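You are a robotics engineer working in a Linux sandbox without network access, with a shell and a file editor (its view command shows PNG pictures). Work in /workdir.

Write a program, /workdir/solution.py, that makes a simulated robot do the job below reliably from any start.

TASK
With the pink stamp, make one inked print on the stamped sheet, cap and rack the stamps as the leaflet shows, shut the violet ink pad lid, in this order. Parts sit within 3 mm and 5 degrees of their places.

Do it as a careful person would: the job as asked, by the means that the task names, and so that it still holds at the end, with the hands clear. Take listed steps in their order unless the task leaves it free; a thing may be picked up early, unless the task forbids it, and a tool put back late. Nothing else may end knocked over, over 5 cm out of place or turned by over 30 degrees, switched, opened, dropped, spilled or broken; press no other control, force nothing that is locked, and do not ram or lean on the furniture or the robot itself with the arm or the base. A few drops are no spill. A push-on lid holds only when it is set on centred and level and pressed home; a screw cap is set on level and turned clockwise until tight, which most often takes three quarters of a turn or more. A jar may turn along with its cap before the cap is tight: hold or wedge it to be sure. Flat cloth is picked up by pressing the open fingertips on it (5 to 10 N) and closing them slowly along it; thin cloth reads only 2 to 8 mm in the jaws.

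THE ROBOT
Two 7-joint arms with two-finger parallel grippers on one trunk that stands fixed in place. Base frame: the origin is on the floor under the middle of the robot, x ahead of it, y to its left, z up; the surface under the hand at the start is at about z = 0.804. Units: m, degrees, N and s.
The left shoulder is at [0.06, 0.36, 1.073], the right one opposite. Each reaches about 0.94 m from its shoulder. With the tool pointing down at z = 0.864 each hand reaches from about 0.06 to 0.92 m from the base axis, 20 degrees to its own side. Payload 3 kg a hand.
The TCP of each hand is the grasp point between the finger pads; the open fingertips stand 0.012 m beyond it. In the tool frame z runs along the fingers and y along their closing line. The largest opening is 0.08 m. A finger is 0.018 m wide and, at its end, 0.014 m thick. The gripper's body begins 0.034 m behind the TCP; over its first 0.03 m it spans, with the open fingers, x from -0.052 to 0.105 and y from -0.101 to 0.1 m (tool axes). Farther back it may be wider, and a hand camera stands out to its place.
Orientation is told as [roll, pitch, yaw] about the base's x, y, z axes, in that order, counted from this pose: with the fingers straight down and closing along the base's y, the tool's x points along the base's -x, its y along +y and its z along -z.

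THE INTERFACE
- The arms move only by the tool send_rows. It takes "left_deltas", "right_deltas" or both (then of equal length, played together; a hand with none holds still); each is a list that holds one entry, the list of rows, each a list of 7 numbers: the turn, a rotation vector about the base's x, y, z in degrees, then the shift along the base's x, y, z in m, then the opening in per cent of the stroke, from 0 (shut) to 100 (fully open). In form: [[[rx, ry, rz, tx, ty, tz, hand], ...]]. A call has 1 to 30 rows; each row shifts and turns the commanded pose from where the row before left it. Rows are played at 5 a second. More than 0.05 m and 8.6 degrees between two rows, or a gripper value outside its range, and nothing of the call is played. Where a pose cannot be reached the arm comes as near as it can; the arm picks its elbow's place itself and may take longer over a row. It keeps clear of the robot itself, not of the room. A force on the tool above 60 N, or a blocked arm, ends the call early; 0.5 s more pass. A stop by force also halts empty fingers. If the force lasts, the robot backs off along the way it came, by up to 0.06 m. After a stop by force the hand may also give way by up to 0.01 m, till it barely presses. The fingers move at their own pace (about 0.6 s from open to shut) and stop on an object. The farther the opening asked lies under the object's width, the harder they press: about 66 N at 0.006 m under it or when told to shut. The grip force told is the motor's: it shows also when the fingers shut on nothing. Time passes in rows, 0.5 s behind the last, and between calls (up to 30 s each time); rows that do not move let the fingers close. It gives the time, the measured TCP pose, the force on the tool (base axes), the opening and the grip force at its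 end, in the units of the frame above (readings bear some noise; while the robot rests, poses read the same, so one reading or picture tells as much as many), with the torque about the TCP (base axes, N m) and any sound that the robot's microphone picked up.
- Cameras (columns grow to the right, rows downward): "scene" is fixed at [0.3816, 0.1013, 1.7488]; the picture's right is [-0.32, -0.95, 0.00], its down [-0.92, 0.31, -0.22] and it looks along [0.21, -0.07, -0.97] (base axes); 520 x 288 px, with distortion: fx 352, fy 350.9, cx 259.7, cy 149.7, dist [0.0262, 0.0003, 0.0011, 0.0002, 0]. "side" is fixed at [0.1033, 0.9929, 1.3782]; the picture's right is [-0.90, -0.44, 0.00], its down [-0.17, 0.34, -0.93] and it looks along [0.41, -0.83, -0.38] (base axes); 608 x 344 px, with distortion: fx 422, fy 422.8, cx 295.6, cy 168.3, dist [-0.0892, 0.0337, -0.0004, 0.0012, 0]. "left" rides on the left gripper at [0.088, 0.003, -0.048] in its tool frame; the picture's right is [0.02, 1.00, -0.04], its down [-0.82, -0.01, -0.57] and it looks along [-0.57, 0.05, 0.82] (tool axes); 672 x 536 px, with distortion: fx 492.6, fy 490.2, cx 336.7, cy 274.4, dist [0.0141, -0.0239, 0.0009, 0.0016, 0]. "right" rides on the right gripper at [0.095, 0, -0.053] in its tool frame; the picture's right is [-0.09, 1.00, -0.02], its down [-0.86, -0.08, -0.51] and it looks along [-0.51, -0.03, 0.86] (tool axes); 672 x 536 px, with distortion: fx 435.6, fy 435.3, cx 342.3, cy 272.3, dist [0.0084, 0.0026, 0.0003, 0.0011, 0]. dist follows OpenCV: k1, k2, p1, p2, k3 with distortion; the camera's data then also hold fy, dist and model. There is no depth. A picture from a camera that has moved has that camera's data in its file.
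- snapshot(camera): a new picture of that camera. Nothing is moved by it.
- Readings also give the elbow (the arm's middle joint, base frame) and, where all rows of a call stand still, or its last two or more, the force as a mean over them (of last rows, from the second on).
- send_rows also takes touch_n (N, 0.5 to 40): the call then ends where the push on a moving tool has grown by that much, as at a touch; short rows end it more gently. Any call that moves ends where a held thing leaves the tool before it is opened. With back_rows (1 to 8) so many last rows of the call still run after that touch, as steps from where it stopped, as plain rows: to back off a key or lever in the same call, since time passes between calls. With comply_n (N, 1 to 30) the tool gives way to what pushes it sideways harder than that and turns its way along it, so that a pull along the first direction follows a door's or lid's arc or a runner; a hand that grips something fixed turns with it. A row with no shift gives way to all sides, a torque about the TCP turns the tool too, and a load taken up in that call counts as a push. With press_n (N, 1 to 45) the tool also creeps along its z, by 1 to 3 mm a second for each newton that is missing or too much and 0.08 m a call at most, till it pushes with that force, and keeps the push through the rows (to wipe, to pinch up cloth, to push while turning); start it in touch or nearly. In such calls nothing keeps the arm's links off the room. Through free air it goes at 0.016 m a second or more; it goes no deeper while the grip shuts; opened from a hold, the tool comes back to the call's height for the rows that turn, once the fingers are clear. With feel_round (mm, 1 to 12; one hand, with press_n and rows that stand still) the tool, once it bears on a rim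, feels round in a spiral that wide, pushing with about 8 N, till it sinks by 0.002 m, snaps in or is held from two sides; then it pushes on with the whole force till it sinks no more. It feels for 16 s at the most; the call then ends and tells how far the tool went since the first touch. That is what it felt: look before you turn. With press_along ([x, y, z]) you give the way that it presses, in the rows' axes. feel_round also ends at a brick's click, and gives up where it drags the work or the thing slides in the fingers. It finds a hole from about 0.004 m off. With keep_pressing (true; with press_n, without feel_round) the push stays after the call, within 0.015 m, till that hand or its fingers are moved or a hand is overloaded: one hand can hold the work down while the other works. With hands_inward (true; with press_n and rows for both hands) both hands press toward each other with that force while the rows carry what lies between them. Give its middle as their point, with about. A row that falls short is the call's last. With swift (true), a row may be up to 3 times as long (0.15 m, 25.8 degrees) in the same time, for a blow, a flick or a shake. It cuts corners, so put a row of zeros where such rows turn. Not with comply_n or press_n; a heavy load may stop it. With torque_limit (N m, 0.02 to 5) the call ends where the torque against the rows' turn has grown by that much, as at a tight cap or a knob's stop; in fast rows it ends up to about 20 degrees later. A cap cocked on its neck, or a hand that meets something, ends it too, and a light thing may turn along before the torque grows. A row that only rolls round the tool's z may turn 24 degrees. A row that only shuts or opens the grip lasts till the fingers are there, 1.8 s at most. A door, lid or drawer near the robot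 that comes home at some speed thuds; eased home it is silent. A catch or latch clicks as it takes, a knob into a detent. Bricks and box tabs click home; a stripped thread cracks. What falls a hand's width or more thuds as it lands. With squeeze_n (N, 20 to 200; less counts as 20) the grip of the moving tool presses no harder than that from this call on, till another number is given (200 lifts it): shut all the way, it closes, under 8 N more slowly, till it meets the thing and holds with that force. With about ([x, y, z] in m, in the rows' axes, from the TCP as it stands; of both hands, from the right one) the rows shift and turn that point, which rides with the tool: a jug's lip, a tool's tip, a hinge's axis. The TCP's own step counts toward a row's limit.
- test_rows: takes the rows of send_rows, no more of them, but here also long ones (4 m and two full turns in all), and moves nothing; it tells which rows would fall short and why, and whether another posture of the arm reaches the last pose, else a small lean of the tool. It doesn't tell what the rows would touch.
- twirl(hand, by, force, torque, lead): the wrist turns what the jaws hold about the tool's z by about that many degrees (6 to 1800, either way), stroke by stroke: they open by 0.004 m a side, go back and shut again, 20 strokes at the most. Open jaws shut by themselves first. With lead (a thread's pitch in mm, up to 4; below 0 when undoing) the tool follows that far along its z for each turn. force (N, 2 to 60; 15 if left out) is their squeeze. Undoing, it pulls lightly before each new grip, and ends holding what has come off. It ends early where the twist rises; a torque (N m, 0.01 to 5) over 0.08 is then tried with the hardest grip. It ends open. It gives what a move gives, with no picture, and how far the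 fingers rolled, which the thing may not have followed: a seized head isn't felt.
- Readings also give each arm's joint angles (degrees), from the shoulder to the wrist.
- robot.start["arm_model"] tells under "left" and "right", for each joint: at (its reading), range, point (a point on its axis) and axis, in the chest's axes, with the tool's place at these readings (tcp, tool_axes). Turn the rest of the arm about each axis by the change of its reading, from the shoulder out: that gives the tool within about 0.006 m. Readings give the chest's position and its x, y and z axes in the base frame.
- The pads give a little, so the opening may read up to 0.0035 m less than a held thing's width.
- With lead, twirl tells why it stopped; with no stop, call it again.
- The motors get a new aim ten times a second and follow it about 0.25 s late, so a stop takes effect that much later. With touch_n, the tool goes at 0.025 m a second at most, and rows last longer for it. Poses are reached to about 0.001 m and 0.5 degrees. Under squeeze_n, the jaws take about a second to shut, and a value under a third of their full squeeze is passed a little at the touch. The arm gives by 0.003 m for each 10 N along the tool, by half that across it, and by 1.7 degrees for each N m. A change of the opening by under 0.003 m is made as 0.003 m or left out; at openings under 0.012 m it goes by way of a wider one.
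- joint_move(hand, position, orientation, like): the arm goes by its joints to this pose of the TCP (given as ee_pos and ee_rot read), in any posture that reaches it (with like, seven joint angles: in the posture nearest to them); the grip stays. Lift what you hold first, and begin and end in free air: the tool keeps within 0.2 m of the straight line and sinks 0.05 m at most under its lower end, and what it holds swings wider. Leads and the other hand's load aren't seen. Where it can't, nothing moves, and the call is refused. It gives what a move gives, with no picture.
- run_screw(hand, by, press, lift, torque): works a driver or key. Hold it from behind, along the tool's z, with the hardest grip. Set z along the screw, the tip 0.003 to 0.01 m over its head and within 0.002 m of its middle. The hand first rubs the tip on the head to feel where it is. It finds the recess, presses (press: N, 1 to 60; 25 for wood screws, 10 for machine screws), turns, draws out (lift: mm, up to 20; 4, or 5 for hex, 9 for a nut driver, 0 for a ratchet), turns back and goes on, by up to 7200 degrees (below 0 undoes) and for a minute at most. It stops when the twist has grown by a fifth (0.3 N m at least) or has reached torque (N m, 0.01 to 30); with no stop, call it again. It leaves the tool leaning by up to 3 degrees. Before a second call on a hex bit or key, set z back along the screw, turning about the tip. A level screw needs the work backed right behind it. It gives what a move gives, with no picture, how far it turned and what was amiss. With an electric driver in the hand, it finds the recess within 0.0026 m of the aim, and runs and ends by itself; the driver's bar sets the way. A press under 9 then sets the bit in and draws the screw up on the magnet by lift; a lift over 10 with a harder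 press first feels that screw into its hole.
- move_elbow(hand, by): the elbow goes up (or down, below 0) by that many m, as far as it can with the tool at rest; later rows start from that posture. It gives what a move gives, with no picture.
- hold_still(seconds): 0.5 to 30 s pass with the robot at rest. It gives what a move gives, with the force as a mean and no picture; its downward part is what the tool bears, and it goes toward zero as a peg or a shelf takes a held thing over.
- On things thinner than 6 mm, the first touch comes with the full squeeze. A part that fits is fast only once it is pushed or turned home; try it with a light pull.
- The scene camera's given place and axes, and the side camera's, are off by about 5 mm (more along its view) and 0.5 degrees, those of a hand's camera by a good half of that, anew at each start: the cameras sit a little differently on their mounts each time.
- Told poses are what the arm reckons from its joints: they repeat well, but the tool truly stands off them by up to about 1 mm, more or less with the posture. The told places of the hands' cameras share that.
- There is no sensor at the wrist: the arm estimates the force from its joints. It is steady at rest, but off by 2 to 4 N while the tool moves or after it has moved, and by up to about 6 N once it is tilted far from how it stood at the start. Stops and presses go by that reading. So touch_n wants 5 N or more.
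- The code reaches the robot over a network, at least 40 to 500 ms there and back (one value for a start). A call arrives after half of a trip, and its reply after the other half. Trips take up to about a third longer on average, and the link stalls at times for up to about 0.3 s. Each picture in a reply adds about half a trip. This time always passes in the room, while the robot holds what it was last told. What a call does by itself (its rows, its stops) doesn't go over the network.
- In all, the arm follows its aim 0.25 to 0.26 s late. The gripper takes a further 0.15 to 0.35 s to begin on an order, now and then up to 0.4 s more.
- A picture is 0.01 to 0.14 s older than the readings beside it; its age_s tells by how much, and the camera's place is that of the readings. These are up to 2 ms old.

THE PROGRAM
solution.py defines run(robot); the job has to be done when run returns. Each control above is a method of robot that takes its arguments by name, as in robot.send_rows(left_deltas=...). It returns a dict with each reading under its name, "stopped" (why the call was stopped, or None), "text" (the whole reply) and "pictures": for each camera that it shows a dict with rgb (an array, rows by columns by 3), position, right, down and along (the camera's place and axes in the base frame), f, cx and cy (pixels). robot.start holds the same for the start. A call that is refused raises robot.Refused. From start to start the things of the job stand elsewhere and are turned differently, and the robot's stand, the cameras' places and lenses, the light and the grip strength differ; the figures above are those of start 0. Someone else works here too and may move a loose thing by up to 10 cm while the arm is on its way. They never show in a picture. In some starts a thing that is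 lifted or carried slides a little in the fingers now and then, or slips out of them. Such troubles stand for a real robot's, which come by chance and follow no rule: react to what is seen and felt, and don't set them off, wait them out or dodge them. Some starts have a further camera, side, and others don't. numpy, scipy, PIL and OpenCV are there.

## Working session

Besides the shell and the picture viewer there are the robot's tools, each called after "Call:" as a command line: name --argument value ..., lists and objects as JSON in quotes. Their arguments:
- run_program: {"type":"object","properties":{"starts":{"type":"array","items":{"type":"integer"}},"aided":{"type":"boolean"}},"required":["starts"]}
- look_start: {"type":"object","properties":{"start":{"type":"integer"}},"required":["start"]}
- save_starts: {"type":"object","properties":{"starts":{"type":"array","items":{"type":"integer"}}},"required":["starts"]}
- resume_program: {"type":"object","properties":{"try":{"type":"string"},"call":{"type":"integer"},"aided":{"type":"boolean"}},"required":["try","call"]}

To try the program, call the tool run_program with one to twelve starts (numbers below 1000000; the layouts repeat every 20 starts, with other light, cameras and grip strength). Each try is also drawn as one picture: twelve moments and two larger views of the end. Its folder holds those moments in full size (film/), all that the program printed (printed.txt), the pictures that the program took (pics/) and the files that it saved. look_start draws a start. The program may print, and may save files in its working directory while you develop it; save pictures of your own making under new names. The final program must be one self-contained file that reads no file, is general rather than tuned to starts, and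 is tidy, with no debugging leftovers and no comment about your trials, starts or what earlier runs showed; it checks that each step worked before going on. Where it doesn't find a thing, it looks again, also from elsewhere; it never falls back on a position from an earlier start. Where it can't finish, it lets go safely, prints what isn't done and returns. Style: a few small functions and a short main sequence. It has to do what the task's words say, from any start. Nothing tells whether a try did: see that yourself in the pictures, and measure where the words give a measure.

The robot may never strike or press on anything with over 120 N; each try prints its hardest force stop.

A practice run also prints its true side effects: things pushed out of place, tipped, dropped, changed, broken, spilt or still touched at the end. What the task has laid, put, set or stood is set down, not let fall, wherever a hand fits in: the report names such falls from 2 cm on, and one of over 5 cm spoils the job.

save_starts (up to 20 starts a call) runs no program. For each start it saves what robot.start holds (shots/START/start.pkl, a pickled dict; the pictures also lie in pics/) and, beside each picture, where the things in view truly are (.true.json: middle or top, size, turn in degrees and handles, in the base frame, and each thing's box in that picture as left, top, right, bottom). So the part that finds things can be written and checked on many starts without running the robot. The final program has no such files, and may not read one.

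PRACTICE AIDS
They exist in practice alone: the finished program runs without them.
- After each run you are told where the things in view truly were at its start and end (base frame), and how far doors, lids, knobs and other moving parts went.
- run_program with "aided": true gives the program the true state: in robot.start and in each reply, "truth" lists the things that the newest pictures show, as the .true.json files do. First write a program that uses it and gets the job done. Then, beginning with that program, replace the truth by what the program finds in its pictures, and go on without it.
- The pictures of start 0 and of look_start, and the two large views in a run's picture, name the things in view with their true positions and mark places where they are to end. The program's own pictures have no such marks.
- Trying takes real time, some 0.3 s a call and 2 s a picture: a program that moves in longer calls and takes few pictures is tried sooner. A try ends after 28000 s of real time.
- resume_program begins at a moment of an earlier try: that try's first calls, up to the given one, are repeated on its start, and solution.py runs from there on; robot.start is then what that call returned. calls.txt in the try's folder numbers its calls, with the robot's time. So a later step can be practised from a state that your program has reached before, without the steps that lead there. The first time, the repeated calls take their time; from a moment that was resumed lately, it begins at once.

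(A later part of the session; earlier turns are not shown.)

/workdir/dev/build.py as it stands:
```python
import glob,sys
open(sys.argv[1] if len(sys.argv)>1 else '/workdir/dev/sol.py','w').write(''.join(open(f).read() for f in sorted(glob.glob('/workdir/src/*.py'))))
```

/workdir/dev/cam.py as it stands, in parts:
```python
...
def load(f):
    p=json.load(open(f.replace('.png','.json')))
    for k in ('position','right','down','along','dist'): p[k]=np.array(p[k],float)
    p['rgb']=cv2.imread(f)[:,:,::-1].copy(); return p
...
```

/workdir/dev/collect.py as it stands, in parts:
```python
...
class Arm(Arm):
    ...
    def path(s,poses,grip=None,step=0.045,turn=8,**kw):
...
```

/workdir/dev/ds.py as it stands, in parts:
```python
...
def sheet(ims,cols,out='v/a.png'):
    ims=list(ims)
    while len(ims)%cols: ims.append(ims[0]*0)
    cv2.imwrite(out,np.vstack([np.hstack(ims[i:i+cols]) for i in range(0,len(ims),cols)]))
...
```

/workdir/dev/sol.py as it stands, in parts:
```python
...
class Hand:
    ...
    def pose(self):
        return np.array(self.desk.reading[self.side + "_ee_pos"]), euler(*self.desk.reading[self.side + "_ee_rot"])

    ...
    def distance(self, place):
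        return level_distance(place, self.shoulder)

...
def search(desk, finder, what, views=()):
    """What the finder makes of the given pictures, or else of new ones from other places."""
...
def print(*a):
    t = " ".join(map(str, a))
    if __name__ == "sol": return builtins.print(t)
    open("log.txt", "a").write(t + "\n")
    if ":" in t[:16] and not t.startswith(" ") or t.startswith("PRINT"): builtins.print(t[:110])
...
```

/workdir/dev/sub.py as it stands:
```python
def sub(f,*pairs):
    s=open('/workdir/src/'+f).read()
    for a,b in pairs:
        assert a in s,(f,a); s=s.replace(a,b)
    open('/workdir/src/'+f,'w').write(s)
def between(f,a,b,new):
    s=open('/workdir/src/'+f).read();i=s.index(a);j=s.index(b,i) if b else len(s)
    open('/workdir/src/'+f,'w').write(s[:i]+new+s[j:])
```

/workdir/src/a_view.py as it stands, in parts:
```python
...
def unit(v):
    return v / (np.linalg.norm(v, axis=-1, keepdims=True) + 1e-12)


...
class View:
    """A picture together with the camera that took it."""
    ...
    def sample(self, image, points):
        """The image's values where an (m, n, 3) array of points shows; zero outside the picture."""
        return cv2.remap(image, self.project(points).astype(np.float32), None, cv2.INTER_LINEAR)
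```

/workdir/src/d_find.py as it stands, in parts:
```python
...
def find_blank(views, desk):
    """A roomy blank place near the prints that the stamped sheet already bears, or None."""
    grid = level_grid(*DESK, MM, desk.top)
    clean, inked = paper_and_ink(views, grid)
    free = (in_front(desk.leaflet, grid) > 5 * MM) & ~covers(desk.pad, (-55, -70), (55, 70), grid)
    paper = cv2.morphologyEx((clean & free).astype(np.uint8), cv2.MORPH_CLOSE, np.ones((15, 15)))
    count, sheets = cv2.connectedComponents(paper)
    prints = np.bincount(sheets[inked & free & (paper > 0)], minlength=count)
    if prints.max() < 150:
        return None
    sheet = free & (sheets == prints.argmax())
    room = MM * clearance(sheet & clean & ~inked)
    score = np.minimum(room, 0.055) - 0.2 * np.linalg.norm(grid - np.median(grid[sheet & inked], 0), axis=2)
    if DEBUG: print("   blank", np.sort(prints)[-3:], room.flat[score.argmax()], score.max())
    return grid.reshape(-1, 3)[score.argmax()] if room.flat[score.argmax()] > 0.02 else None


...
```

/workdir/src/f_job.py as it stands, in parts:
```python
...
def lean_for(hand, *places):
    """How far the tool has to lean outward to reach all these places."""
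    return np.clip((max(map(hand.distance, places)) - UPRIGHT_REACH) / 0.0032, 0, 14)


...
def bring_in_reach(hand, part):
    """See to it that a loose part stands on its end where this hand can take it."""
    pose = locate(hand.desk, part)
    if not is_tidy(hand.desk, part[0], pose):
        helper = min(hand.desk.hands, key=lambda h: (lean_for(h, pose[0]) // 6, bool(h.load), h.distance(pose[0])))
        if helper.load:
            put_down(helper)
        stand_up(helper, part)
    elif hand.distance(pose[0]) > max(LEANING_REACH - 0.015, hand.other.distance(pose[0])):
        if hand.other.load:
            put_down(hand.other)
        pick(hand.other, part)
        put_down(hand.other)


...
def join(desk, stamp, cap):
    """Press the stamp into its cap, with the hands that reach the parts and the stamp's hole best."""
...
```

View /workdir/v/a.png

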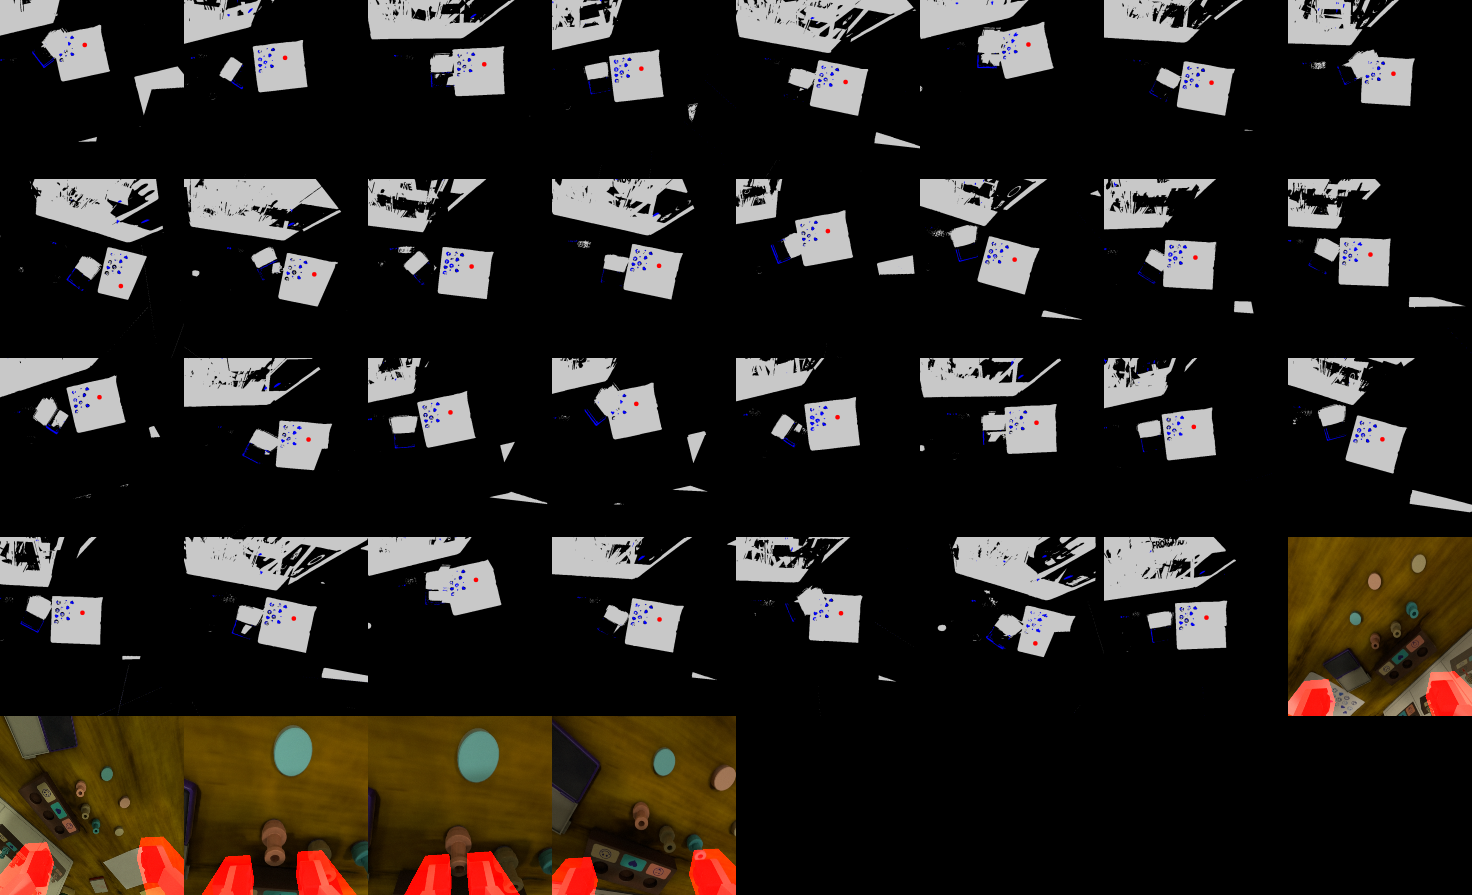

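```bash
cd /workdir && grep -v "^      look" runs/021_start114/log.txt | head -12 | cut -c1-150
```

```text
      t 30.5 right [0.4352, -0.0096, 0.8171] 0.0203 [-0.1, -0.3, -0.4] ['stopped in row 11 (right hand): the force on the tool changed by as much as w
survey: the table is not where the pictures put it
      t 98.7 right [0.438, -0.0021, 0.8172] 0.02 [-0.8, 0.9, 0.2] ['stopped in row 12 (right hand): the force on the tool changed by as much as was as
survey: the table is not where the pictures put it
      t 167.8 right [0.5123, -0.0679, 0.8174] 0.0203 [0.1, 0.3, 1.0] ['stopped in row 11 (right hand): the force on the tool changed by as much as was
survey: the table is not where the pictures put it
      t 233.9 right [0.4378, 0.0009, 0.8173] 0.0197 [-0.7, -1.1, -0.1] ['stopped in row 12 (right hand): the force on the tool changed by as much as w
survey: the table is not where the pictures put it
      t 303.0 right [0.4385, 0.0015, 0.8173] 0.0203 [-0.7, -0.8, 0.5] ['stopped in row 12 (right hand): the force on the tool changed by as much as wa
survey: the table is not where the pictures put it
      t 375.0 right [0.4364, -0.0094, 0.8174] 0.0205 [-0.4, -0.9, 0.1] ['stopped in row 10 (right hand): the force on the tool changed by as much as w
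survey: the table is not where the pictures put it
```

```bash
cd /workdir && cat > /tmp/e5.py <<'E'
import sys;sys.path[:0]=['dev']
from sub import *
sub('d_find.py',('''    score = np.minimum(room, 0.055) - 0.2 * np.linalg.norm(grid - np.median(grid[sheet & inked], 0), axis=2)
''','''    handy = np.median(grid[sheet & inked], 0) - 0.05 * X
    score = np.minimum(room, 0.055) - 0.2 * np.linalg.norm(grid - handy, axis=2)
'''))
sub('f_job.py',('''        helper = min(hand.desk.hands, key=lambda h: (lean_for(h, pose[0]) // 6, bool(h.load), h.distance(pose[0])))
''','''        helper = min(hand.desk.hands, key=lambda h: lean_for(h, pose[0]) // 6 + h.distance(pose[0]) + 0.2 * bool(h.load))
'''))
E
python /tmp/e5.py && python dev/build.py && python - <<'E'
import pickle,glob
for r in sorted(glob.glob('runs/019*')+glob.glob('runs/02[1378]*')+glob.glob('runs/035*')):
    m=pickle.load(open(r+'/meta.pkl','rb'))[-1]
    if m['labels']: print(r[-3:],''.join(l[0] for l in m['labels']),round(m['stand'][1].as_euler('xyz',degrees=True)[2]),end=' | ')
E
ls dev; grep -ln leaflet dev/*.py
```

```text
105 ptc -90 | 106 ptc -80 | 107 ptc -97 | 108 ptc -80 | 109 ptc -108 | 110 ptc -67 | 111 ptc -103 | 112 ptc -100 | 113 ptc -106 | 114 ptc -78 | 115 ptc -102 | 116 ptc -93 | 117 ptc -103 | 118 ptc 102 | 119 ptc -117 | 120 ptc -105 | 121 ptc -94 | 122 ptc -73 | 123 ptc -112 | 124 ptc -75 | 125 ptc -90 | 126 ptc -80 | 127 ptc -97 | 128 ptc -80 | 139 ptc -117 | 141 ptc -94 | 129 ptc -107 | 130 ptc -67 | 131 ptc -103 | 132 ptc -100 | 133 ptc -106 | 134 ptc -78 | build.py
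cal.pkl
cam.py
chaos.py
collect.py
ds.py
holds.py
joints.py
lib0.py
mate.pkl
mont.py
prof.pkl
resume.py
rr.py
sol.py
sol_old.py
src_v1
src_v2
stats.py
sub.py
t_blank.py
t_cal.py
t_cal2.py
t_col.py
t_edge.py
t_find.py
t_geo.py
t_geo2.py
t_lid.py
t_mate.py
t_part.py
t_prof.py
t_prof2.py
t_tum.py
t_tum2.py
t_x.py
x_probe.py
dev/ds.py
dev/resume.py
dev/rr.py
dev/sol.py
dev/sol_old.py
dev/t_blank.py
dev/t_cal.py
```

Call:
save_starts --starts '[1018,2038,31007,45613,77722,90001,123456,234569,345675,456784,567890,678911]'

```text
shots/1018: start.pkl, pics/000_scene.true.json, pics/000_right.true.json, pics/000_left.true.json, pics/000_side.true.json
shots/2038: start.pkl, pics/000_scene.true.json, pics/000_right.true.json, pics/000_left.true.json, pics/000_side.true.json
shots/31007: start.pkl, pics/000_scene.true.json, pics/000_right.true.json, pics/000_left.true.json, pics/000_side.true.json
shots/45613: start.pkl, pics/000_scene.true.json, pics/000_right.true.json, pics/000_left.true.json, pics/000_side.true.json
shots/77722: start.pkl, pics/000_scene.true.json, pics/000_right.true.json, pics/000_left.true.json, pics/000_side.true.json
shots/90001: start.pkl, pics/000_scene.true.json, pics/000_right.true.json, pics/000_left.true.json, pics/000_side.true.json
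shots/123456: start.pkl, pics/000_scene.true.json, pics/000_right.true.json, pics/000_left.true.json, pics/000_side.true.json
shots/234569: start.pkl, pics/000_scene.true.json, pics/000_right.true.json, pics/000_left.true.json, pics/000_side.true.json
shots/345675: start.pkl, pics/000_scene.true.json, pics/000_right.true.json, pics/000_left.true.json, pics/000_side.true.json
shots/456784: start.pkl, pics/000_scene.true.json, pics/000_right.true.json, pics/000_left.true.json, pics/000_side.true.json
shots/567890: start.pkl, pics/000_scene.true.json, pics/000_right.true.json, pics/000_left.true.json, pics/000_side.true.json
shots/678911: start.pkl, pics/000_scene.true.json, pics/000_right.true.json, pics/000_left.true.json, pics/000_side.true.json
```

```bash
cd /workdir && cat > dev/t_leaf.py <<'E'
from rr import *
import json
ims=[]
def face(files,n,c):
    u=unit(np.cross(Z,n));w=np.cross(n,u)
    a,b=np.meshgrid(np.arange(-.23,.23,.0016),np.arange(.16,-.16,-.0016));g=c+a[...,None]*u+b[...,None]*w
    v=View(load(files));im=v.sample(v.rgb[:,:,::-1].copy(),g)
    return (255*np.clip(im/np.percentile(im,97),0,1)).astype(np.uint8)
for run in sorted(glob.glob('runs/019*')+glob.glob('runs/02[1378]*')+glob.glob('runs/035*')):
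    m=pickle.load(open(run+'/meta.pkl','rb'))[-1]
    if not m['labels']: continue
    n,o=m['leaflet'];p=m['stand'][0]*[1,1,0]+(m['top']+.125)*Z;h=unit(n*[1,1,0]);c=p-h*(p@n-o)/(h@n)+.04*unit(np.cross(Z,n))
    im=face(run+'/pics/000_scene.png',n,c);cv2.putText(im,run[-3:],(3,13),0,.5,(0,255,255));ims.append(im)
sheet(ims[-30:],5)
E
ls runs/035_start129/pics | head -4; python dev/t_leaf.py
```

```text
000_left.json
000_left.png
000_right.json
000_right.png
```

View /workdir/v/a.png

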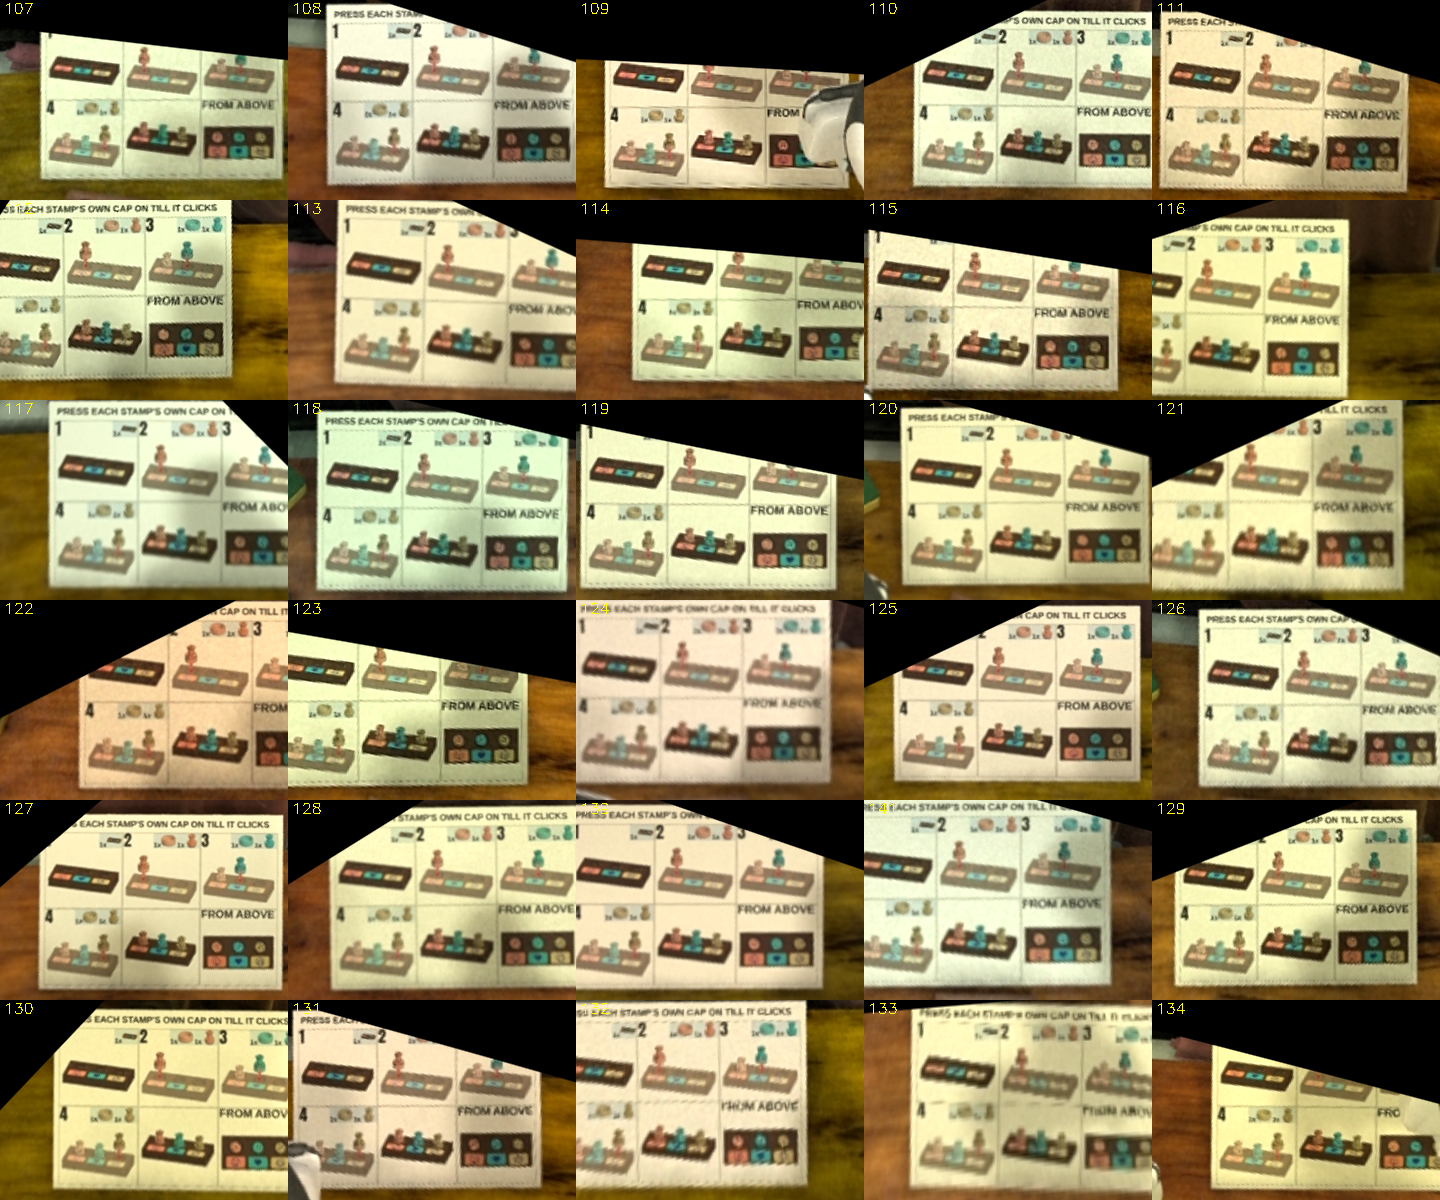

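```bash
cd /workdir && python - <<'E'
import json,glob,collections
S=collections.defaultdict(set)
for f in glob.glob('shots/*/pics/000_scene.true.json'):
    for t in json.load(open(f))['things']:
        if t.get('size') and ('stamp' in t['name'] and 'leaflet' not in t['name'] or 'violet' in t['name']): S[t['name']].add((tuple(t['size']),t.get('tilt')))
for k,v in S.items(): print(k,v)
E
rm -rf dev/src_v3; cp -r src dev/src_v3; python dev/build.py solution.py && python -c "import solution" && echo ok
```

```text
pink stamp {((0.024, 0.024, 0.032), 180)}
wooden stamp stand {((0.156, 0.072, 0.024), 0)}
teal stamp {((0.024, 0.024, 0.032), 180)}
cream stamp {((0.024, 0.024, 0.032), 180)}
pink stamp cap {((0.026, 0.026, 0.01), 0)}
teal stamp cap {((0.026, 0.026, 0.01), 0)}
cream stamp cap {((0.026, 0.026, 0.01), 0)}
violet ink pad {((0.088, 0.057, 0.01), 0)}
ok
```

Call:
run_program --starts '[129,132,135,136,137,138]'

```text
start 129: the program ran to its end; ended at 736 s after 381 calls; force stops 0; side effects: none; picture: runs/037_start129/film.png
truly, at the start (base frame, m): pink stamp middle [0.644, -0.058, 0.816], turned -80.0 degrees; stamped sheet middle [0.616, -0.345, 0.801], its own corners [[0.541, -0.222, 0.803], [0.495, -0.43, 0.8], [0.695, -0.472, 0.804], [0.737, -0.261, 0.8]], 100% lying open; wooden stamp stand middle [0.742, -0.047, 0.812], turned -107.0 degrees; teal stamp middle [0.698, 0.07, 0.816], turned 66.0 degrees; cream stamp middle [0.688, 0.019, 0.816], turned 91.0 degrees; pink stamp cap middle [0.614, 0.055, 0.805], turned -100.0 degrees; teal stamp cap middle [0.6, -0.014, 0.805], turned -104.0 degrees; cream stamp cap middle [0.634, 0.128, 0.805], turned -94.0 degrees; violet ink pad lid middle [0.65, -0.175, 0.813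], turned to 165.9 degrees (shut 0.0, open 178.0); violet ink pad middle [0.593, -0.157, 0.805], turned -109.0 degrees; blank white sheet middle [0.717, 0.321, 0.801], its own corners [[0.657, 0.434, 0.803], [0.631, 0.226, 0.804], [0.777, 0.207, 0.8], [0.803, 0.416, 0.8]], 100% lying open
truly, at the end (base frame, m): pink stamp middle [0.768, -0.005, 0.834], turned -83.0 degrees; stamped sheet middle [0.616, -0.345, 0.801], its own corners [[0.541, -0.222, 0.803], [0.495, -0.43, 0.8], [0.695, -0.472, 0.804], [0.737, -0.261, 0.8]], 100% lying open; wooden stamp stand middle [0.742, -0.047, 0.812], turned -108.0 degrees; teal stamp middle [0.754, -0.051, 0.834], turned 60.0 degrees; cream stamp middle [0.739, -0.097, 0.834], turned 132.0 degrees; pink stamp cap middle [0.768, -0.005, 0.82], turned 7.0 degrees; teal stamp cap middle [0.754, -0.051, 0.82], turned 7.0 degrees; cream stamp cap middle [0.739, -0.097, 0.82], turned 4.0 degrees; violet ink pad lid middle [0.599, -0.16, 0.812], turned to -0.0 degrees (shut 0.0, open 178.0); blank white sheet middle [0.717, 0.321, 0.801], its own corners [[0.657, 0.434, 0.803], [0.631, 0.226, 0.804], [0.777, 0.207, 0.8], [0.803, 0.416, 0.8]], 100% lying open; violet ink pad middle [0.599, -0.161, 0.805], turned -109.0 degrees; yellow slip middle [0.733, 0.551, 0.801], its own corners [[0.7, 0.636, 0.803], [0.664, 0.492, 0.8], [0.765, 0.467, 0.804], [0.801, 0.61, 0.8]], 100% lying open; red ink pad lid middle [0.855, 0.307, 0.812], turned to -0.0 degrees (shut 0.0, open 178.0); red ink pad middle [0.854, 0.306, 0.805], turned -137.0 degrees; sponge middle [0.972, 0.239, 0.817]; desk lamp middle [0.948, 0.533, 1.028], turned -100.0 degrees
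truly, parts that move: violet ink pad lid turns from 0 (shut) to 178 (open) degrees: 165.9 at the start, -0 to 171.4 on the way, -0 at the end; red ink pad lid turns from 0 (shut) to 178 (open) degrees: -0 at the start, -0 to -0 on the way, -0 at the end
PRINT 0.15

start 132: the program ran to its end; ended at 684 s after 386 calls; force stops 0; side effects: none; picture: runs/037_start132/film.png
truly, at the start (base frame, m): pink stamp middle [0.637, -0.038, 0.816], turned -60.0 degrees; stamped sheet middle [0.647, -0.33, 0.8], its own corners [[0.554, -0.22, 0.802], [0.539, -0.432, 0.8], [0.743, -0.444, 0.803], [0.753, -0.229, 0.8]], 100% lying open; wooden stamp stand middle [0.724, 0.007, 0.812], turned -100.0 degrees; teal stamp middle [0.647, 0.074, 0.816], turned 79.0 degrees; cream stamp middle [0.658, 0.017, 0.816], turned 90.0 degrees; pink stamp cap middle [0.569, 0.056, 0.805], turned -80.0 degrees; teal stamp cap middle [0.57, -0.029, 0.805], turned -91.0 degrees; cream stamp cap middle [0.608, 0.128, 0.805], turned -95.0 degrees; violet ink pad lid middle [0.704, -0.209, 0.816], turned to 159.7 degrees (shut 0.0, open 178.0); blank white sheet middle [0.649, 0.343, 0.8], its own corners [[0.572, 0.446, 0.803], [0.577, 0.237, 0.803], [0.725, 0.24, 0.8], [0.72, 0.45, 0.8]], 100% lying open; violet ink pad middle [0.679, -0.155, 0.805], turned -156.0 degrees
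truly, at the end (base frame, m): pink stamp middle [0.744, 0.052, 0.834], turned -59.0 degrees; stamped sheet middle [0.647, -0.331, 0.8], its own corners [[0.554, -0.22, 0.802], [0.539, -0.432, 0.8], [0.744, -0.444, 0.803], [0.753, -0.229, 0.8]], 100% lying open; wooden stamp stand middle [0.724, 0.007, 0.812], turned -100.0 degrees; teal stamp middle [0.736, 0.004, 0.834], turned 78.0 degrees; cream stamp middle [0.727, -0.043, 0.834], turned 88.0 degrees; pink stamp cap middle [0.744, 0.052, 0.82], turned -8.0 degrees; teal stamp cap middle [0.736, 0.004, 0.82], turned -176.0 degrees; cream stamp cap middle [0.727, -0.043, 0.82], turned 7.0 degrees; violet ink pad lid middle [0.681, -0.162, 0.812], turned to -0.0 degrees (shut 0.0, open 178.0); blank white sheet middle [0.649, 0.343, 0.8], its own corners [[0.572, 0.446, 0.803], [0.577, 0.237, 0.803], [0.725, 0.24, 0.8], [0.72, 0.45, 0.8]], 100% lying open; yellow slip middle [0.63, 0.574, 0.8], its own corners [[0.585, 0.652, 0.803], [0.571, 0.505, 0.8], [0.675, 0.495, 0.803], [0.69, 0.642, 0.8]], 100% lying open; red ink pad lid middle [0.788, 0.344, 0.812], turned to -0.0 degrees (shut 0.0, open 178.0); violet ink pad middle [0.681, -0.162, 0.805], turned -156.0 degrees; red ink pad middle [0.788, 0.342, 0.805], turned -115.0 degrees; desk lamp middle [0.846, 0.587, 1.028], turned -92.0 degrees; sponge middle [0.963, 0.344, 0.816]
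truly, parts that move: violet ink pad lid turns from 0 (shut) to 178 (open) degrees: 159.7 at the start, -0 to 167.8 on the way, -0 at the end; red ink pad lid turns from 0 (shut) to 178 (open) degrees: -0 at the start, -0 to -0 on the way, -0 at the end; desk lamp switch slides from 0 (shut) to 2 (open) mm: -0 at the start, -0 to -0 on the way, -0 at the end
PRINT 0.156

start 135: the program ran to its end; ended at 668 s after 426 calls; force stops 0; side effects: none; picture: runs/037_start135/film.png
truly, at the start (base frame, m): pink stamp middle [0.599, -0.138, 0.824], turned -69.0 degrees; stamped sheet middle [0.558, -0.434, 0.808], its own corners [[0.482, -0.311, 0.811], [0.437, -0.519, 0.808], [0.638, -0.56, 0.812], [0.678, -0.349, 0.808]], 100% lying open; wooden stamp stand middle [0.702, -0.101, 0.82], turned -102.0 degrees; teal stamp middle [0.63, -0.024, 0.824], turned 64.0 degrees; cream stamp middle [0.628, -0.068, 0.824], turned 85.0 degrees; pink stamp cap middle [0.548, -0.034, 0.813], turned -89.0 degrees; teal stamp cap middle [0.53, -0.105, 0.813], turned -106.0 degrees; cream stamp cap middle [0.587, 0.046, 0.813], turned -100.0 degrees; violet ink pad lid middle [0.655, -0.24, 0.815], turned to 178.0 degrees (shut 0.0, open 178.0); violet ink pad middle [0.602, -0.268, 0.813], turned -63.0 degrees; blank white sheet middle [0.655, 0.232, 0.808], its own corners [[0.594, 0.345, 0.811], [0.569, 0.137, 0.812], [0.716, 0.119, 0.808], [0.741, 0.328, 0.808]], 100% lying open; red ink pad lid middle [0.803, 0.219, 0.82], turned to -0.0 degrees (shut 0.0, open 178.0); red ink pad middle [0.803, 0.218, 0.813], turned -116.0 degrees; yellow slip middle [0.67, 0.463, 0.808], its own corners [[0.636, 0.548, 0.811], [0.601, 0.404, 0.808], [0.703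, 0.379, 0.812], [0.738, 0.523, 0.808]], 100% lying open; sponge middle [0.91, 0.155, 0.824]; stamp stand leaflet middle [0.85, -0.145, 0.935], turned -99.0 degrees
truly, at the end (base frame, m): pink stamp middle [0.725, -0.057, 0.842], turned -55.0 degrees; stamped sheet middle [0.558, -0.434, 0.808], its own corners [[0.482, -0.311, 0.811], [0.437, -0.519, 0.808], [0.638, -0.56, 0.812], [0.678, -0.349, 0.808]], 100% lying open; wooden stamp stand middle [0.702, -0.101, 0.82], turned -102.0 degrees; teal stamp middle [0.715, -0.103, 0.842], turned 89.0 degrees; cream stamp middle [0.704, -0.151, 0.842], turned 112.0 degrees; pink stamp cap middle [0.725, -0.057, 0.828], turned -8.0 degrees; teal stamp cap middle [0.715, -0.103, 0.828], turned 3.0 degrees; cream stamp cap middle [0.704, -0.151, 0.828], turned 4.0 degrees; violet ink pad lid middle [0.605, -0.262, 0.82], turned to -0.0 degrees (shut 0.0, open 178.0); blank white sheet middle [0.655, 0.232, 0.808], its own corners [[0.594, 0.345, 0.811], [0.569, 0.137, 0.812], [0.716, 0.119, 0.808], [0.741, 0.328, 0.808]], 100% lying open; yellow slip middle [0.67, 0.463, 0.808], its own corners [[0.636, 0.548, 0.811], [0.601, 0.404, 0.808], [0.703, 0.379, 0.812], [0.738, 0.523, 0.808]], 100% lying open; violet ink pad middle [0.605, -0.263, 0.813], turned -63.0 degrees; red ink pad lid middle [0.803, 0.219, 0.82], turned to -0.0 degrees (shut 0.0, open 178.0); red ink pad middle [0.803, 0.218, 0.813], turned -116.0 degrees; desk lamp middle [0.886, 0.446, 1.036], turned -100.0 degrees; desk lamp switch middle [0.949, 0.388, 0.83], slid to -0.0 (shut 0.0, open 0.002)
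truly, parts that move: violet ink pad lid turns from 0 (shut) to 178 (open) degrees: 178 at the start, -0 to 178 on the way, -0 at the end; red ink pad lid turns from 0 (shut) to 178 (open) degrees: -0 at the start, -0 to -0 on the way, -0 at the end; desk lamp switch slides from 0 (shut) to 2 (open) mm: -0 at the start, -0 to -0 on the way, -0 at the end
PRINT 0.158

start 136: the program ran to its end; ended at 862 s after 471 calls; force stops 0; side effects: none; picture: runs/037_start136/film.png
truly, at the start (base frame, m): pink stamp middle [0.598, -0.029, 0.807], turned -61.0 degrees; stamped sheet middle [0.591, -0.322, 0.791], its own corners [[0.504, -0.207, 0.794], [0.478, -0.418, 0.791], [0.681, -0.441, 0.795], [0.703, -0.227, 0.791]], 100% lying open; wooden stamp stand middle [0.7, -0.016, 0.803], turned -93.0 degrees; teal stamp middle [0.624, 0.08, 0.807], turned 67.0 degrees; cream stamp middle [0.623, 0.036, 0.807], turned 88.0 degrees; pink stamp cap middle [0.532, 0.067, 0.796], turned -81.0 degrees; teal stamp cap middle [0.527, -0.005, 0.796], turned -103.0 degrees; cream stamp cap middle [0.576, 0.148, 0.796], turned -97.0 degrees; violet ink pad lid middle [0.629, -0.11, 0.799], turned to 175.1 degrees (shut 0.0, open 178.0); blank white sheet middle [0.63, 0.35, 0.791], its own corners [[0.56, 0.457, 0.794], [0.553, 0.248, 0.795], [0.701, 0.243, 0.791], [0.708, 0.452, 0.791]], 100% lying open; red ink pad lid middle [0.779, 0.336, 0.803], turned to -0.0 degrees (shut 0.0, open 178.0); red ink pad middle [0.779, 0.335, 0.796], turned -117.0 degrees; violet ink pad middle [0.586, -0.151, 0.796], turned -48.0 degrees; yellow slip middle [0.625, 0.581, 0.791], its own corners [[0.584, 0.662, 0.794], [0.562, 0.516, 0.791], [0.665, 0.5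, 0.795], [0.688, 0.646, 0.791]], 100% lying open; stamp stand leaflet middle [0.878, 0.044, 0.916], turned -97.0 degrees; desk lamp middle [0.842, 0.583, 1.019], turned -95.0 degrees
truly, at the end (base frame, m): pink stamp middle [0.715, 0.031, 0.825], turned -47.0 degrees; stamped sheet middle [0.591, -0.322, 0.791], its own corners [[0.504, -0.207, 0.794], [0.478, -0.418, 0.791], [0.681, -0.441, 0.795], [0.703, -0.227, 0.791]], 100% lying open; wooden stamp stand middle [0.7, -0.016, 0.803], turned -93.0 degrees; teal stamp middle [0.712, -0.017, 0.825], turned 31.0 degrees; cream stamp middle [0.71, -0.064, 0.825], turned 96.0 degrees; pink stamp cap middle [0.715, 0.031, 0.811], turned -9.0 degrees; teal stamp cap middle [0.712, -0.017, 0.811], turned 7.0 degrees; cream stamp cap middle [0.71, -0.064, 0.811], turned 7.0 degrees; violet ink pad lid middle [0.589, -0.15, 0.803], turned to -0.0 degrees (shut 0.0, open 178.0); blank white sheet middle [0.63, 0.35, 0.791], its own corners [[0.56, 0.457, 0.794], [0.553, 0.248, 0.795], [0.701, 0.243, 0.791], [0.708, 0.452, 0.791]], 100% lying open; red ink pad lid middle [0.779, 0.336, 0.803], turned to -0.0 degrees (shut 0.0, open 178.0); red ink pad middle [0.779, 0.335, 0.796], turned -117.0 degrees; violet ink pad middle [0.59, -0.151, 0.796], turned -48.0 degrees; yellow slip middle [0.625, 0.581, 0.791], its own corners [[0.584, 0.662, 0.794], [0.562, 0.516, 0.791], [0.665, 0.5, 0.795], [0.688, 0.646, 0.791]], 100% lying open; desk lamp middle [0.842, 0.583, 1.019], turned -95.0 degrees; desk lamp switch middle [0.909, 0.53, 0.813], slid to -0.0 (shut 0.0, open 0.002)
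truly, parts that move: violet ink pad lid turns from 0 (shut) to 178 (open) degrees: 175.1 at the start, -0 to 178 on the way, -0 at the end; red ink pad lid turns from 0 (shut) to 178 (open) degrees: -0 at the start, -0 to -0 on the way, -0 at the end; desk lamp switch slides from 0 (shut) to 2 (open) mm: -0 at the start, -0 to -0 on the way, -0 at the end
PRINT 0.13

start 137: the program ran to its end; ended at 635 s after 398 calls; force stops 0; side effects: none; picture: runs/037_start137/film.png
truly, at the start (base frame, m): pink stamp middle [0.625, -0.048, 0.824], turned -80.0 degrees; stamped sheet middle [0.597, -0.336, 0.808], its own corners [[0.521, -0.213, 0.81], [0.476, -0.421, 0.808], [0.676, -0.462, 0.811], [0.717, -0.251, 0.808]], 100% lying open; wooden stamp stand middle [0.732, 0.002, 0.82], turned -103.0 degrees; teal stamp middle [0.647, 0.091, 0.824], turned 74.0 degrees; cream stamp middle [0.665, 0.03, 0.824], turned 88.0 degrees; pink stamp cap middle [0.594, 0.064, 0.813], turned -100.0 degrees; teal stamp cap middle [0.561, -0.005, 0.813], turned -96.0 degrees; cream stamp cap middle [0.618, 0.141, 0.813], turned -97.0 degrees; violet ink pad lid middle [0.627, -0.172, 0.82], turned to 167.9 degrees (shut 0.0, open 178.0); violet ink pad middle [0.569, -0.16, 0.813], turned -102.0 degrees; blank white sheet middle [0.696, 0.33, 0.808], its own corners [[0.636, 0.443, 0.811], [0.61, 0.235, 0.811], [0.757, 0.217, 0.808], [0.783, 0.425, 0.808]], 100% lying open; red ink pad lid middle [0.834, 0.32, 0.82], turned to -0.0 degrees (shut 0.0, open 178.0); stamp stand leaflet middle [0.89, -0.134, 0.939], turned -103.0 degrees; red ink pad middle [0.835, 0.32, 0.813], turned -55.0 degrees
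truly, at the end (base frame, m): pink stamp middle [0.756, 0.047, 0.842], turned -80.0 degrees; stamped sheet middle [0.597, -0.336, 0.808], its own corners [[0.521, -0.214, 0.81], [0.476, -0.421, 0.808], [0.677, -0.462, 0.811], [0.717, -0.251, 0.808]], 100% lying open; wooden stamp stand middle [0.732, 0.002, 0.82], turned -103.0 degrees; teal stamp middle [0.744, 0.0, 0.842], turned 68.0 degrees; cream stamp middle [0.733, -0.047, 0.842], turned 128.0 degrees; pink stamp cap middle [0.756, 0.047, 0.828], turned 10.0 degrees; teal stamp cap middle [0.744, 0.0, 0.828], turned 1.0 degrees; cream stamp cap middle [0.733, -0.047, 0.828], turned 7.0 degrees; violet ink pad lid middle [0.576, -0.162, 0.82], turned to -0.0 degrees (shut 0.0, open 178.0); blank white sheet middle [0.696, 0.33, 0.808], its own corners [[0.636, 0.443, 0.811], [0.61, 0.235, 0.811], [0.757, 0.217, 0.808], [0.783, 0.425, 0.808]], 100% lying open; violet ink pad middle [0.576, -0.163, 0.813], turned -103.0 degrees; red ink pad lid middle [0.834, 0.32, 0.82], turned to -0.0 degrees (shut 0.0, open 178.0); red ink pad middle [0.835, 0.32, 0.813], turned -55.0 degrees; sponge middle [0.98, 0.306, 0.824]
truly, parts that move: violet ink pad lid turns from 0 (shut) to 178 (open) degrees: 167.9 at the start, 0 to 172.1 on the way, -0 at the end; red ink pad lid turns from 0 (shut) to 178 (open) degrees: -0 at the start, -0 to -0 on the way, -0 at the end
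PRINT 0.154

start 138: the program ran to its end; ended at 634 s after 361 calls; force stops 0; side effects: none; picture: runs/037_start138/film.png
truly, at the start (base frame, m): pink stamp middle [0.654, -0.005, 0.809], turned -58.0 degrees; stamped sheet middle [0.738, -0.282, 0.794], its own corners [[0.621, -0.197, 0.796], [0.658, -0.406, 0.794], [0.859, -0.368, 0.797], [0.817, -0.157, 0.794]], 100% lying open; wooden stamp stand middle [0.719, 0.168, 0.805], turned 101.0 degrees; teal stamp middle [0.646, 0.119, 0.809], turned 96.0 degrees; cream stamp middle [0.663, 0.064, 0.809], turned 106.0 degrees; pink stamp cap middle [0.582, 0.087, 0.799], turned -78.0 degrees; teal stamp cap middle [0.602, -0.002, 0.799], turned -74.0 degrees; cream stamp cap middle [0.584, 0.156, 0.799], turned -79.0 degrees; violet ink pad lid middle [0.703, -0.148, 0.803], turned to 173.1 degrees (shut 0.0, open 178.0); violet ink pad middle [0.68, -0.093, 0.798], turned -158.0 degrees; blank white sheet middle [0.576, 0.372, 0.794], its own corners [[0.477, 0.454, 0.796], [0.533, 0.251, 0.797], [0.675, 0.291, 0.794], [0.619, 0.493, 0.794]], 100% lying open; red ink pad lid middle [0.707, 0.394, 0.805], turned to -0.0 degrees (shut 0.0, open 178.0); red ink pad middle [0.708, 0.393, 0.798], turned -62.0 degrees; yellow slip middle [0.502, 0.591, 0.794], its own corners [[0.439, 0.657, 0.796], [0.461, 0.51, 0.794], [0.565, 0.526, 0.797], [0.543, 0.672, 0.794]], 100% lying open
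truly, at the end (base frame, m): pink stamp middle [0.718, 0.119, 0.827], turned -56.0 degrees; stamped sheet middle [0.738, -0.282, 0.794], its own corners [[0.621, -0.197, 0.796], [0.658, -0.406, 0.794], [0.859, -0.368, 0.797], [0.817, -0.157, 0.794]], 100% lying open; wooden stamp stand middle [0.719, 0.168, 0.805], turned 101.0 degrees; teal stamp middle [0.708, 0.165, 0.827], turned 98.0 degrees; cream stamp middle [0.698, 0.212, 0.827], turned 113.0 degrees; pink stamp cap middle [0.718, 0.119, 0.814], turned -8.0 degrees; teal stamp cap middle [0.708, 0.165, 0.814], turned 173.0 degrees; cream stamp cap middle [0.698, 0.212, 0.814], turned -175.0 degrees; violet ink pad lid middle [0.682, -0.094, 0.805], turned to -0.0 degrees (shut 0.0, open 178.0); blank white sheet middle [0.576, 0.372, 0.794], its own corners [[0.477, 0.454, 0.796], [0.533, 0.251, 0.797], [0.675, 0.291, 0.794], [0.619, 0.493, 0.794]], 100% lying open; red ink pad lid middle [0.707, 0.394, 0.805], turned to -0.0 degrees (shut 0.0, open 178.0); red ink pad middle [0.708, 0.393, 0.798], turned -62.0 degrees; yellow slip middle [0.502, 0.591, 0.794], its own corners [[0.439, 0.657, 0.796], [0.461, 0.51, 0.794], [0.565, 0.526, 0.797], [0.543, 0.672, 0.794]], 100% lying open; violet ink pad middle [0.681, -0.094, 0.798], turned -159.0 degrees; desk lamp middle [0.708, 0.657, 1.021], turned -78.0 degrees; desk lamp switch middle [0.789, 0.627, 0.815], slid to -0.0 (shut 0.0, open 0.002)
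truly, parts that move: violet ink pad lid turns from 0 (shut) to 178 (open) degrees: 173.1 at the start, -0 to 178 on the way, -0 at the end; red ink pad lid turns from 0 (shut) to 178 (open) degrees: -0 at the start, -0 to -0 on the way, -0 at the end; desk lamp switch slides from 0 (shut) to 2 (open) mm: -0 at the start, -0 to -0 on the way, -0 at the end
PRINT 0.166
```

```bash
cd /workdir && grep "push\|ease\|snap" runs/037_start129/log.txt | cut -c1-130 | head -24; for s in 129 132 135 136 137 138; do echo $s $(grep -c "pushed" runs/037_start$s/log.txt) $(grep -c "lowered" runs/037_start$s/log.txt) $(grep "^lid" runs/037_start$s/log.txt | awk '{print $2}') $(grep "snap\|click" runs/037_start$s/log.txt | sed 's/.*\] 0\.0[0-9]* \[//; s/\].*//'| tr '\n' '|'); done; cat > dev/margins.py <<'E'
import glob,re,sys,collections,numpy as np
S=collections.defaultdict(list)
for g in sys.argv[1:]:
  for r in sorted(glob.glob('/workdir/runs/'+g+'*/log.txt')):
    for l in open(r):
        w=l.split();k=r.split('/')[-2]
        if m:=re.search(r' s (\d\.\d+)',l): S[w[0]].append((float(m[1]),k))
        elif w[0]=='stand' and len(w)==3: S['find_stand'].append((float(w[2]),k))
        elif w[0]=='pad' and len(w)==4: S['find_pad'].append((float(w[1]),k))
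        elif w[0]=='calibrated': S['ontable'].append((float(w[-2]),k))
        elif w[0]=='gape': S['-gape'].append((-float(w[1]),k))
        elif w[0]=='PRINT': S['print'].append((float(w[1]),k))
        elif w[0]=='blank': S['prints'].append((float(l.split(']')[0].split()[-1]),k))
        elif w[0]=='sides': a=[float(x) for x in re.findall(r'\((.*?)\)',l)];S['sides'].append((round(abs(a[0]-a[1]),2),k))
        elif w[0]=='pushed': S['pushed'].append((float(w[1]),k))
for k,v in S.items():
    v.sort();print(k,len(v),'med',v[len(v)//2][0],[(a,b[-3:]) for a,b in v[:7]])
E
python dev/margins.py 023 027 028 035 037
```

```text
   pushed 5.6 [-1.2, -0.6, -1.4]
     push [ 1.6 -3.6  0.3] [ 0.5327 -0.0544  0.9589] [ 0.5333 -0.0133  0.9595] 0.025
     push [ 1.5 -5.8  0.5] [ 0.533  -0.0534  0.9586] [ 0.5337 -0.0123  0.9591] 0.025
     push [ 1.2 -7.6  0. ] [ 0.5335 -0.0523  0.9585] [ 0.5342 -0.0112  0.9588] 0.025
     push [ 1.3 -9.2 -1.2] [ 0.5338 -0.0515  0.959 ] [ 0.5345 -0.0102  0.9593] 0.025
     push [  0.4 -11.6   0.7] [ 0.5342 -0.0504  0.9584] [ 0.5349 -0.0094  0.9586] 0.025
     push [  0.4 -13.3  -0.3] [ 0.5344 -0.0496  0.9583] [ 0.5352 -0.0085  0.9588] 0.025
     push [  0.7 -14.7   0.3] [ 0.5347 -0.0483  0.9585] [ 0.5354 -0.0078  0.9586] 0.025
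     push [  0.7 -16.3  -0.4] [ 0.5349 -0.0475  0.9585] [ 0.5359 -0.007   0.9585] 0.025
     push [  1.1 -18.6  -0.7] [ 0.535  -0.0469  0.958 ] [ 0.5358 -0.0062  0.9582] 0.025
     push [  1.  -20.4  -0.2] [ 0.5354 -0.0458  0.9577] [ 0.5364 -0.0049  0.9579] 0.025
     push [  1.8 -22.9  -0.2] [ 0.5353 -0.0447  0.9579] [ 0.5366 -0.0041  0.9583] 0.025
     push [  1.8 -24.4  -0.6] [ 0.5357 -0.044   0.9577] [ 0.5367 -0.0034  0.9581] 0.025
     push [  1.5 -26.9  -0.1] [ 0.5364 -0.0425  0.9572] [ 0.5371 -0.0018  0.9574] 0.025
     push [  1.3 -28.5  -1.1] [ 0.5363 -0.0419  0.9572] [ 0.5372 -0.001   0.9576] 0.025
     push [  1.1 -30.8   0. ] [ 0.5369 -0.0405  0.9571] [5.381e-01 2.000e-04 9.576e-01] 0.025
     push [  0.8 -33.1   0.6] [ 0.5373 -0.0393  0.9567] [0.5384 0.0014 0.9572] 0.025
     push [  0.6 -34.2   0.2] [ 0.5375 -0.0384  0.9569] [0.5386 0.0018 0.9574] 0.025
     push [  0.8 -35.5  -1.2] [ 0.5373 -0.0374  0.9568] [0.5385 0.0027 0.9572] 0.025
      t 242.9 right [0.5375, -0.0362, 0.9568] 0.0147 [1.6, -36.3, -0.9] ['heard: snap']
     push [  1.6 -36.3  -0.9] [ 0.5375 -0.0362  0.9568] [0.5385 0.0035 0.957 ] 0.025
     ease [  1.8 -25.5  -0.5]
     ease [  1.8 -19.    0.6]
     ease [  1.2 -12.7  -0.1]
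129 3 3 167.2 136.8 98.1 62.9 -5.9 1.6, -36.3, -0.9|1.3, -22.8, -1.4|2.6, -24.5, 0.6|-1.2, -0.4, 4.8|
132 5 3 164.4 134.9 91.8 59.4 -4.6 0.3, -18.4, 2.5|-1.6, 15.2, 0.0|-1.0, -2.9, 0.2|-2.7, -0.2, 7.3|
135 6 3 177.1 143.3 107.1 87.3 51.1 -10.7 0.1, -26.0, 0.8|0.9, -16.5, 1.5|-0.6, -23.2, 0.8|-4.5, 1.2, 13.2|
136 4 7 175.3 142.0 104.7 86.1 59.9 -6.7 2.4, -23.5, 2.6|2.2, -29.0, 2.5|0.8, -27.8, 0.9|-1.4, -1.8, 4.2|
137 4 3 168.0 137.1 98.8 60.7 -8.9 1.9, -26.8, 0.6|1.5, -28.7, 1.2|1.7, -24.0, 0.0|0.4, 2.1, 9.5|
138 5 3 176.2 148.1 118.5 87.6 60.0 -0.4 3.2, -0.6, -0.5|-0.3, -1.4, 1.9|-2.4, -0.6, 1.7|1.4, -0.3, 1.8|
ontable 56 med 498.0 [(65.0, '115'), (77.0, '135'), (152.0, '123'), (163.0, '131'), (169.0, '132'), (178.0, '130'), (179.0, '132')]
find_stand 28 med 0.85 [(0.73, '132'), (0.74, '132'), (0.75, '137'), (0.77, '127'), (0.78, '135'), (0.8, '117'), (0.8, '126')]
find_pad 78 med 0.58 [(0.04, '117'), (0.04, '117'), (0.06, '117'), (0.07, '117'), (0.08, '117'), (0.09, '116'), (0.09, '116')]
prints 28 med 1015.0 [(395.0, '125'), (604.0, '132'), (625.0, '115'), (671.0, '135'), (697.0, '130'), (708.0, '132'), (751.0, '127')]
-gape 184 med -0.11 [(-0.77, '120'), (-0.74, '120'), (-0.52, '120'), (-0.49, '122'), (-0.47, '120'), (-0.29, '129'), (-0.29, '129')]
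near 263 med 0.83 [(0.07, '124'), (0.07, '126'), (0.07, '130'), (0.07, '133'), (0.08, '131'), (0.3, '120'), (0.37, '127')]
load 1110 med 0.59 [(0.13, '128'), (0.16, '115'), (0.32, '121'), (0.32, '121'), (0.32, '121'), (0.32, '121'), (0.32, '121')]
pad 27 med 0.65 [(0.61, '120'), (0.61, '121'), (0.62, '122'), (0.62, '126'), (0.62, '133'), (0.63, '123'), (0.63, '131')]
print 25 med 0.154 [(0.082, '134'), (0.13, '136'), (0.138, '116'), (0.138, '128'), (0.143, '115'), (0.143, '131'), (0.145, '118')]
pushed 125 med 5.0 [(-1.8, '131'), (-1.5, '138'), (-1.4, '117'), (-1.4, '127'), (-1.3, '137'), (-1.1, '132'), (-1.0, '115')]
stand 385 med 0.63 [(0.38, '138'), (0.38, '138'), (0.41, '118'), (0.42, '118'), (0.44, '138'), (0.45, '138'), (0.48, '138')]
racked 157 med 0.65 [(0.14, '130'), (0.14, '131'), (0.17, '124'), (0.17, '130'), (0.18, '128'), (0.18, '129'), (0.19, '124')]
found 75 med 0.61 [(0.45, '125'), (0.45, '125'), (0.46, '125'), (0.46, '141'), (0.46, '141'), (0.47, '125'), (0.48, '141')]
lid 266 med 0.8 [(0.15, '117'), (0.15, '117'), (0.2, '117'), (0.2, '117'), (0.29, '117'), (0.29, '117'), (0.32, '117')]
sides 24 med 0.27 [(0.11, '125'), (0.14, '133'), (0.14, '132'), (0.15, '132'), (0.17, '130'), (0.21, '126'), (0.22, '138')]
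tumbled 257 med 0.39 [(0.0, '130'), (0.0, '132'), (0.0, '132'), (0.0, '132'), (0.0, '132'), (0.0, '132'), (0.0, '132')]
```

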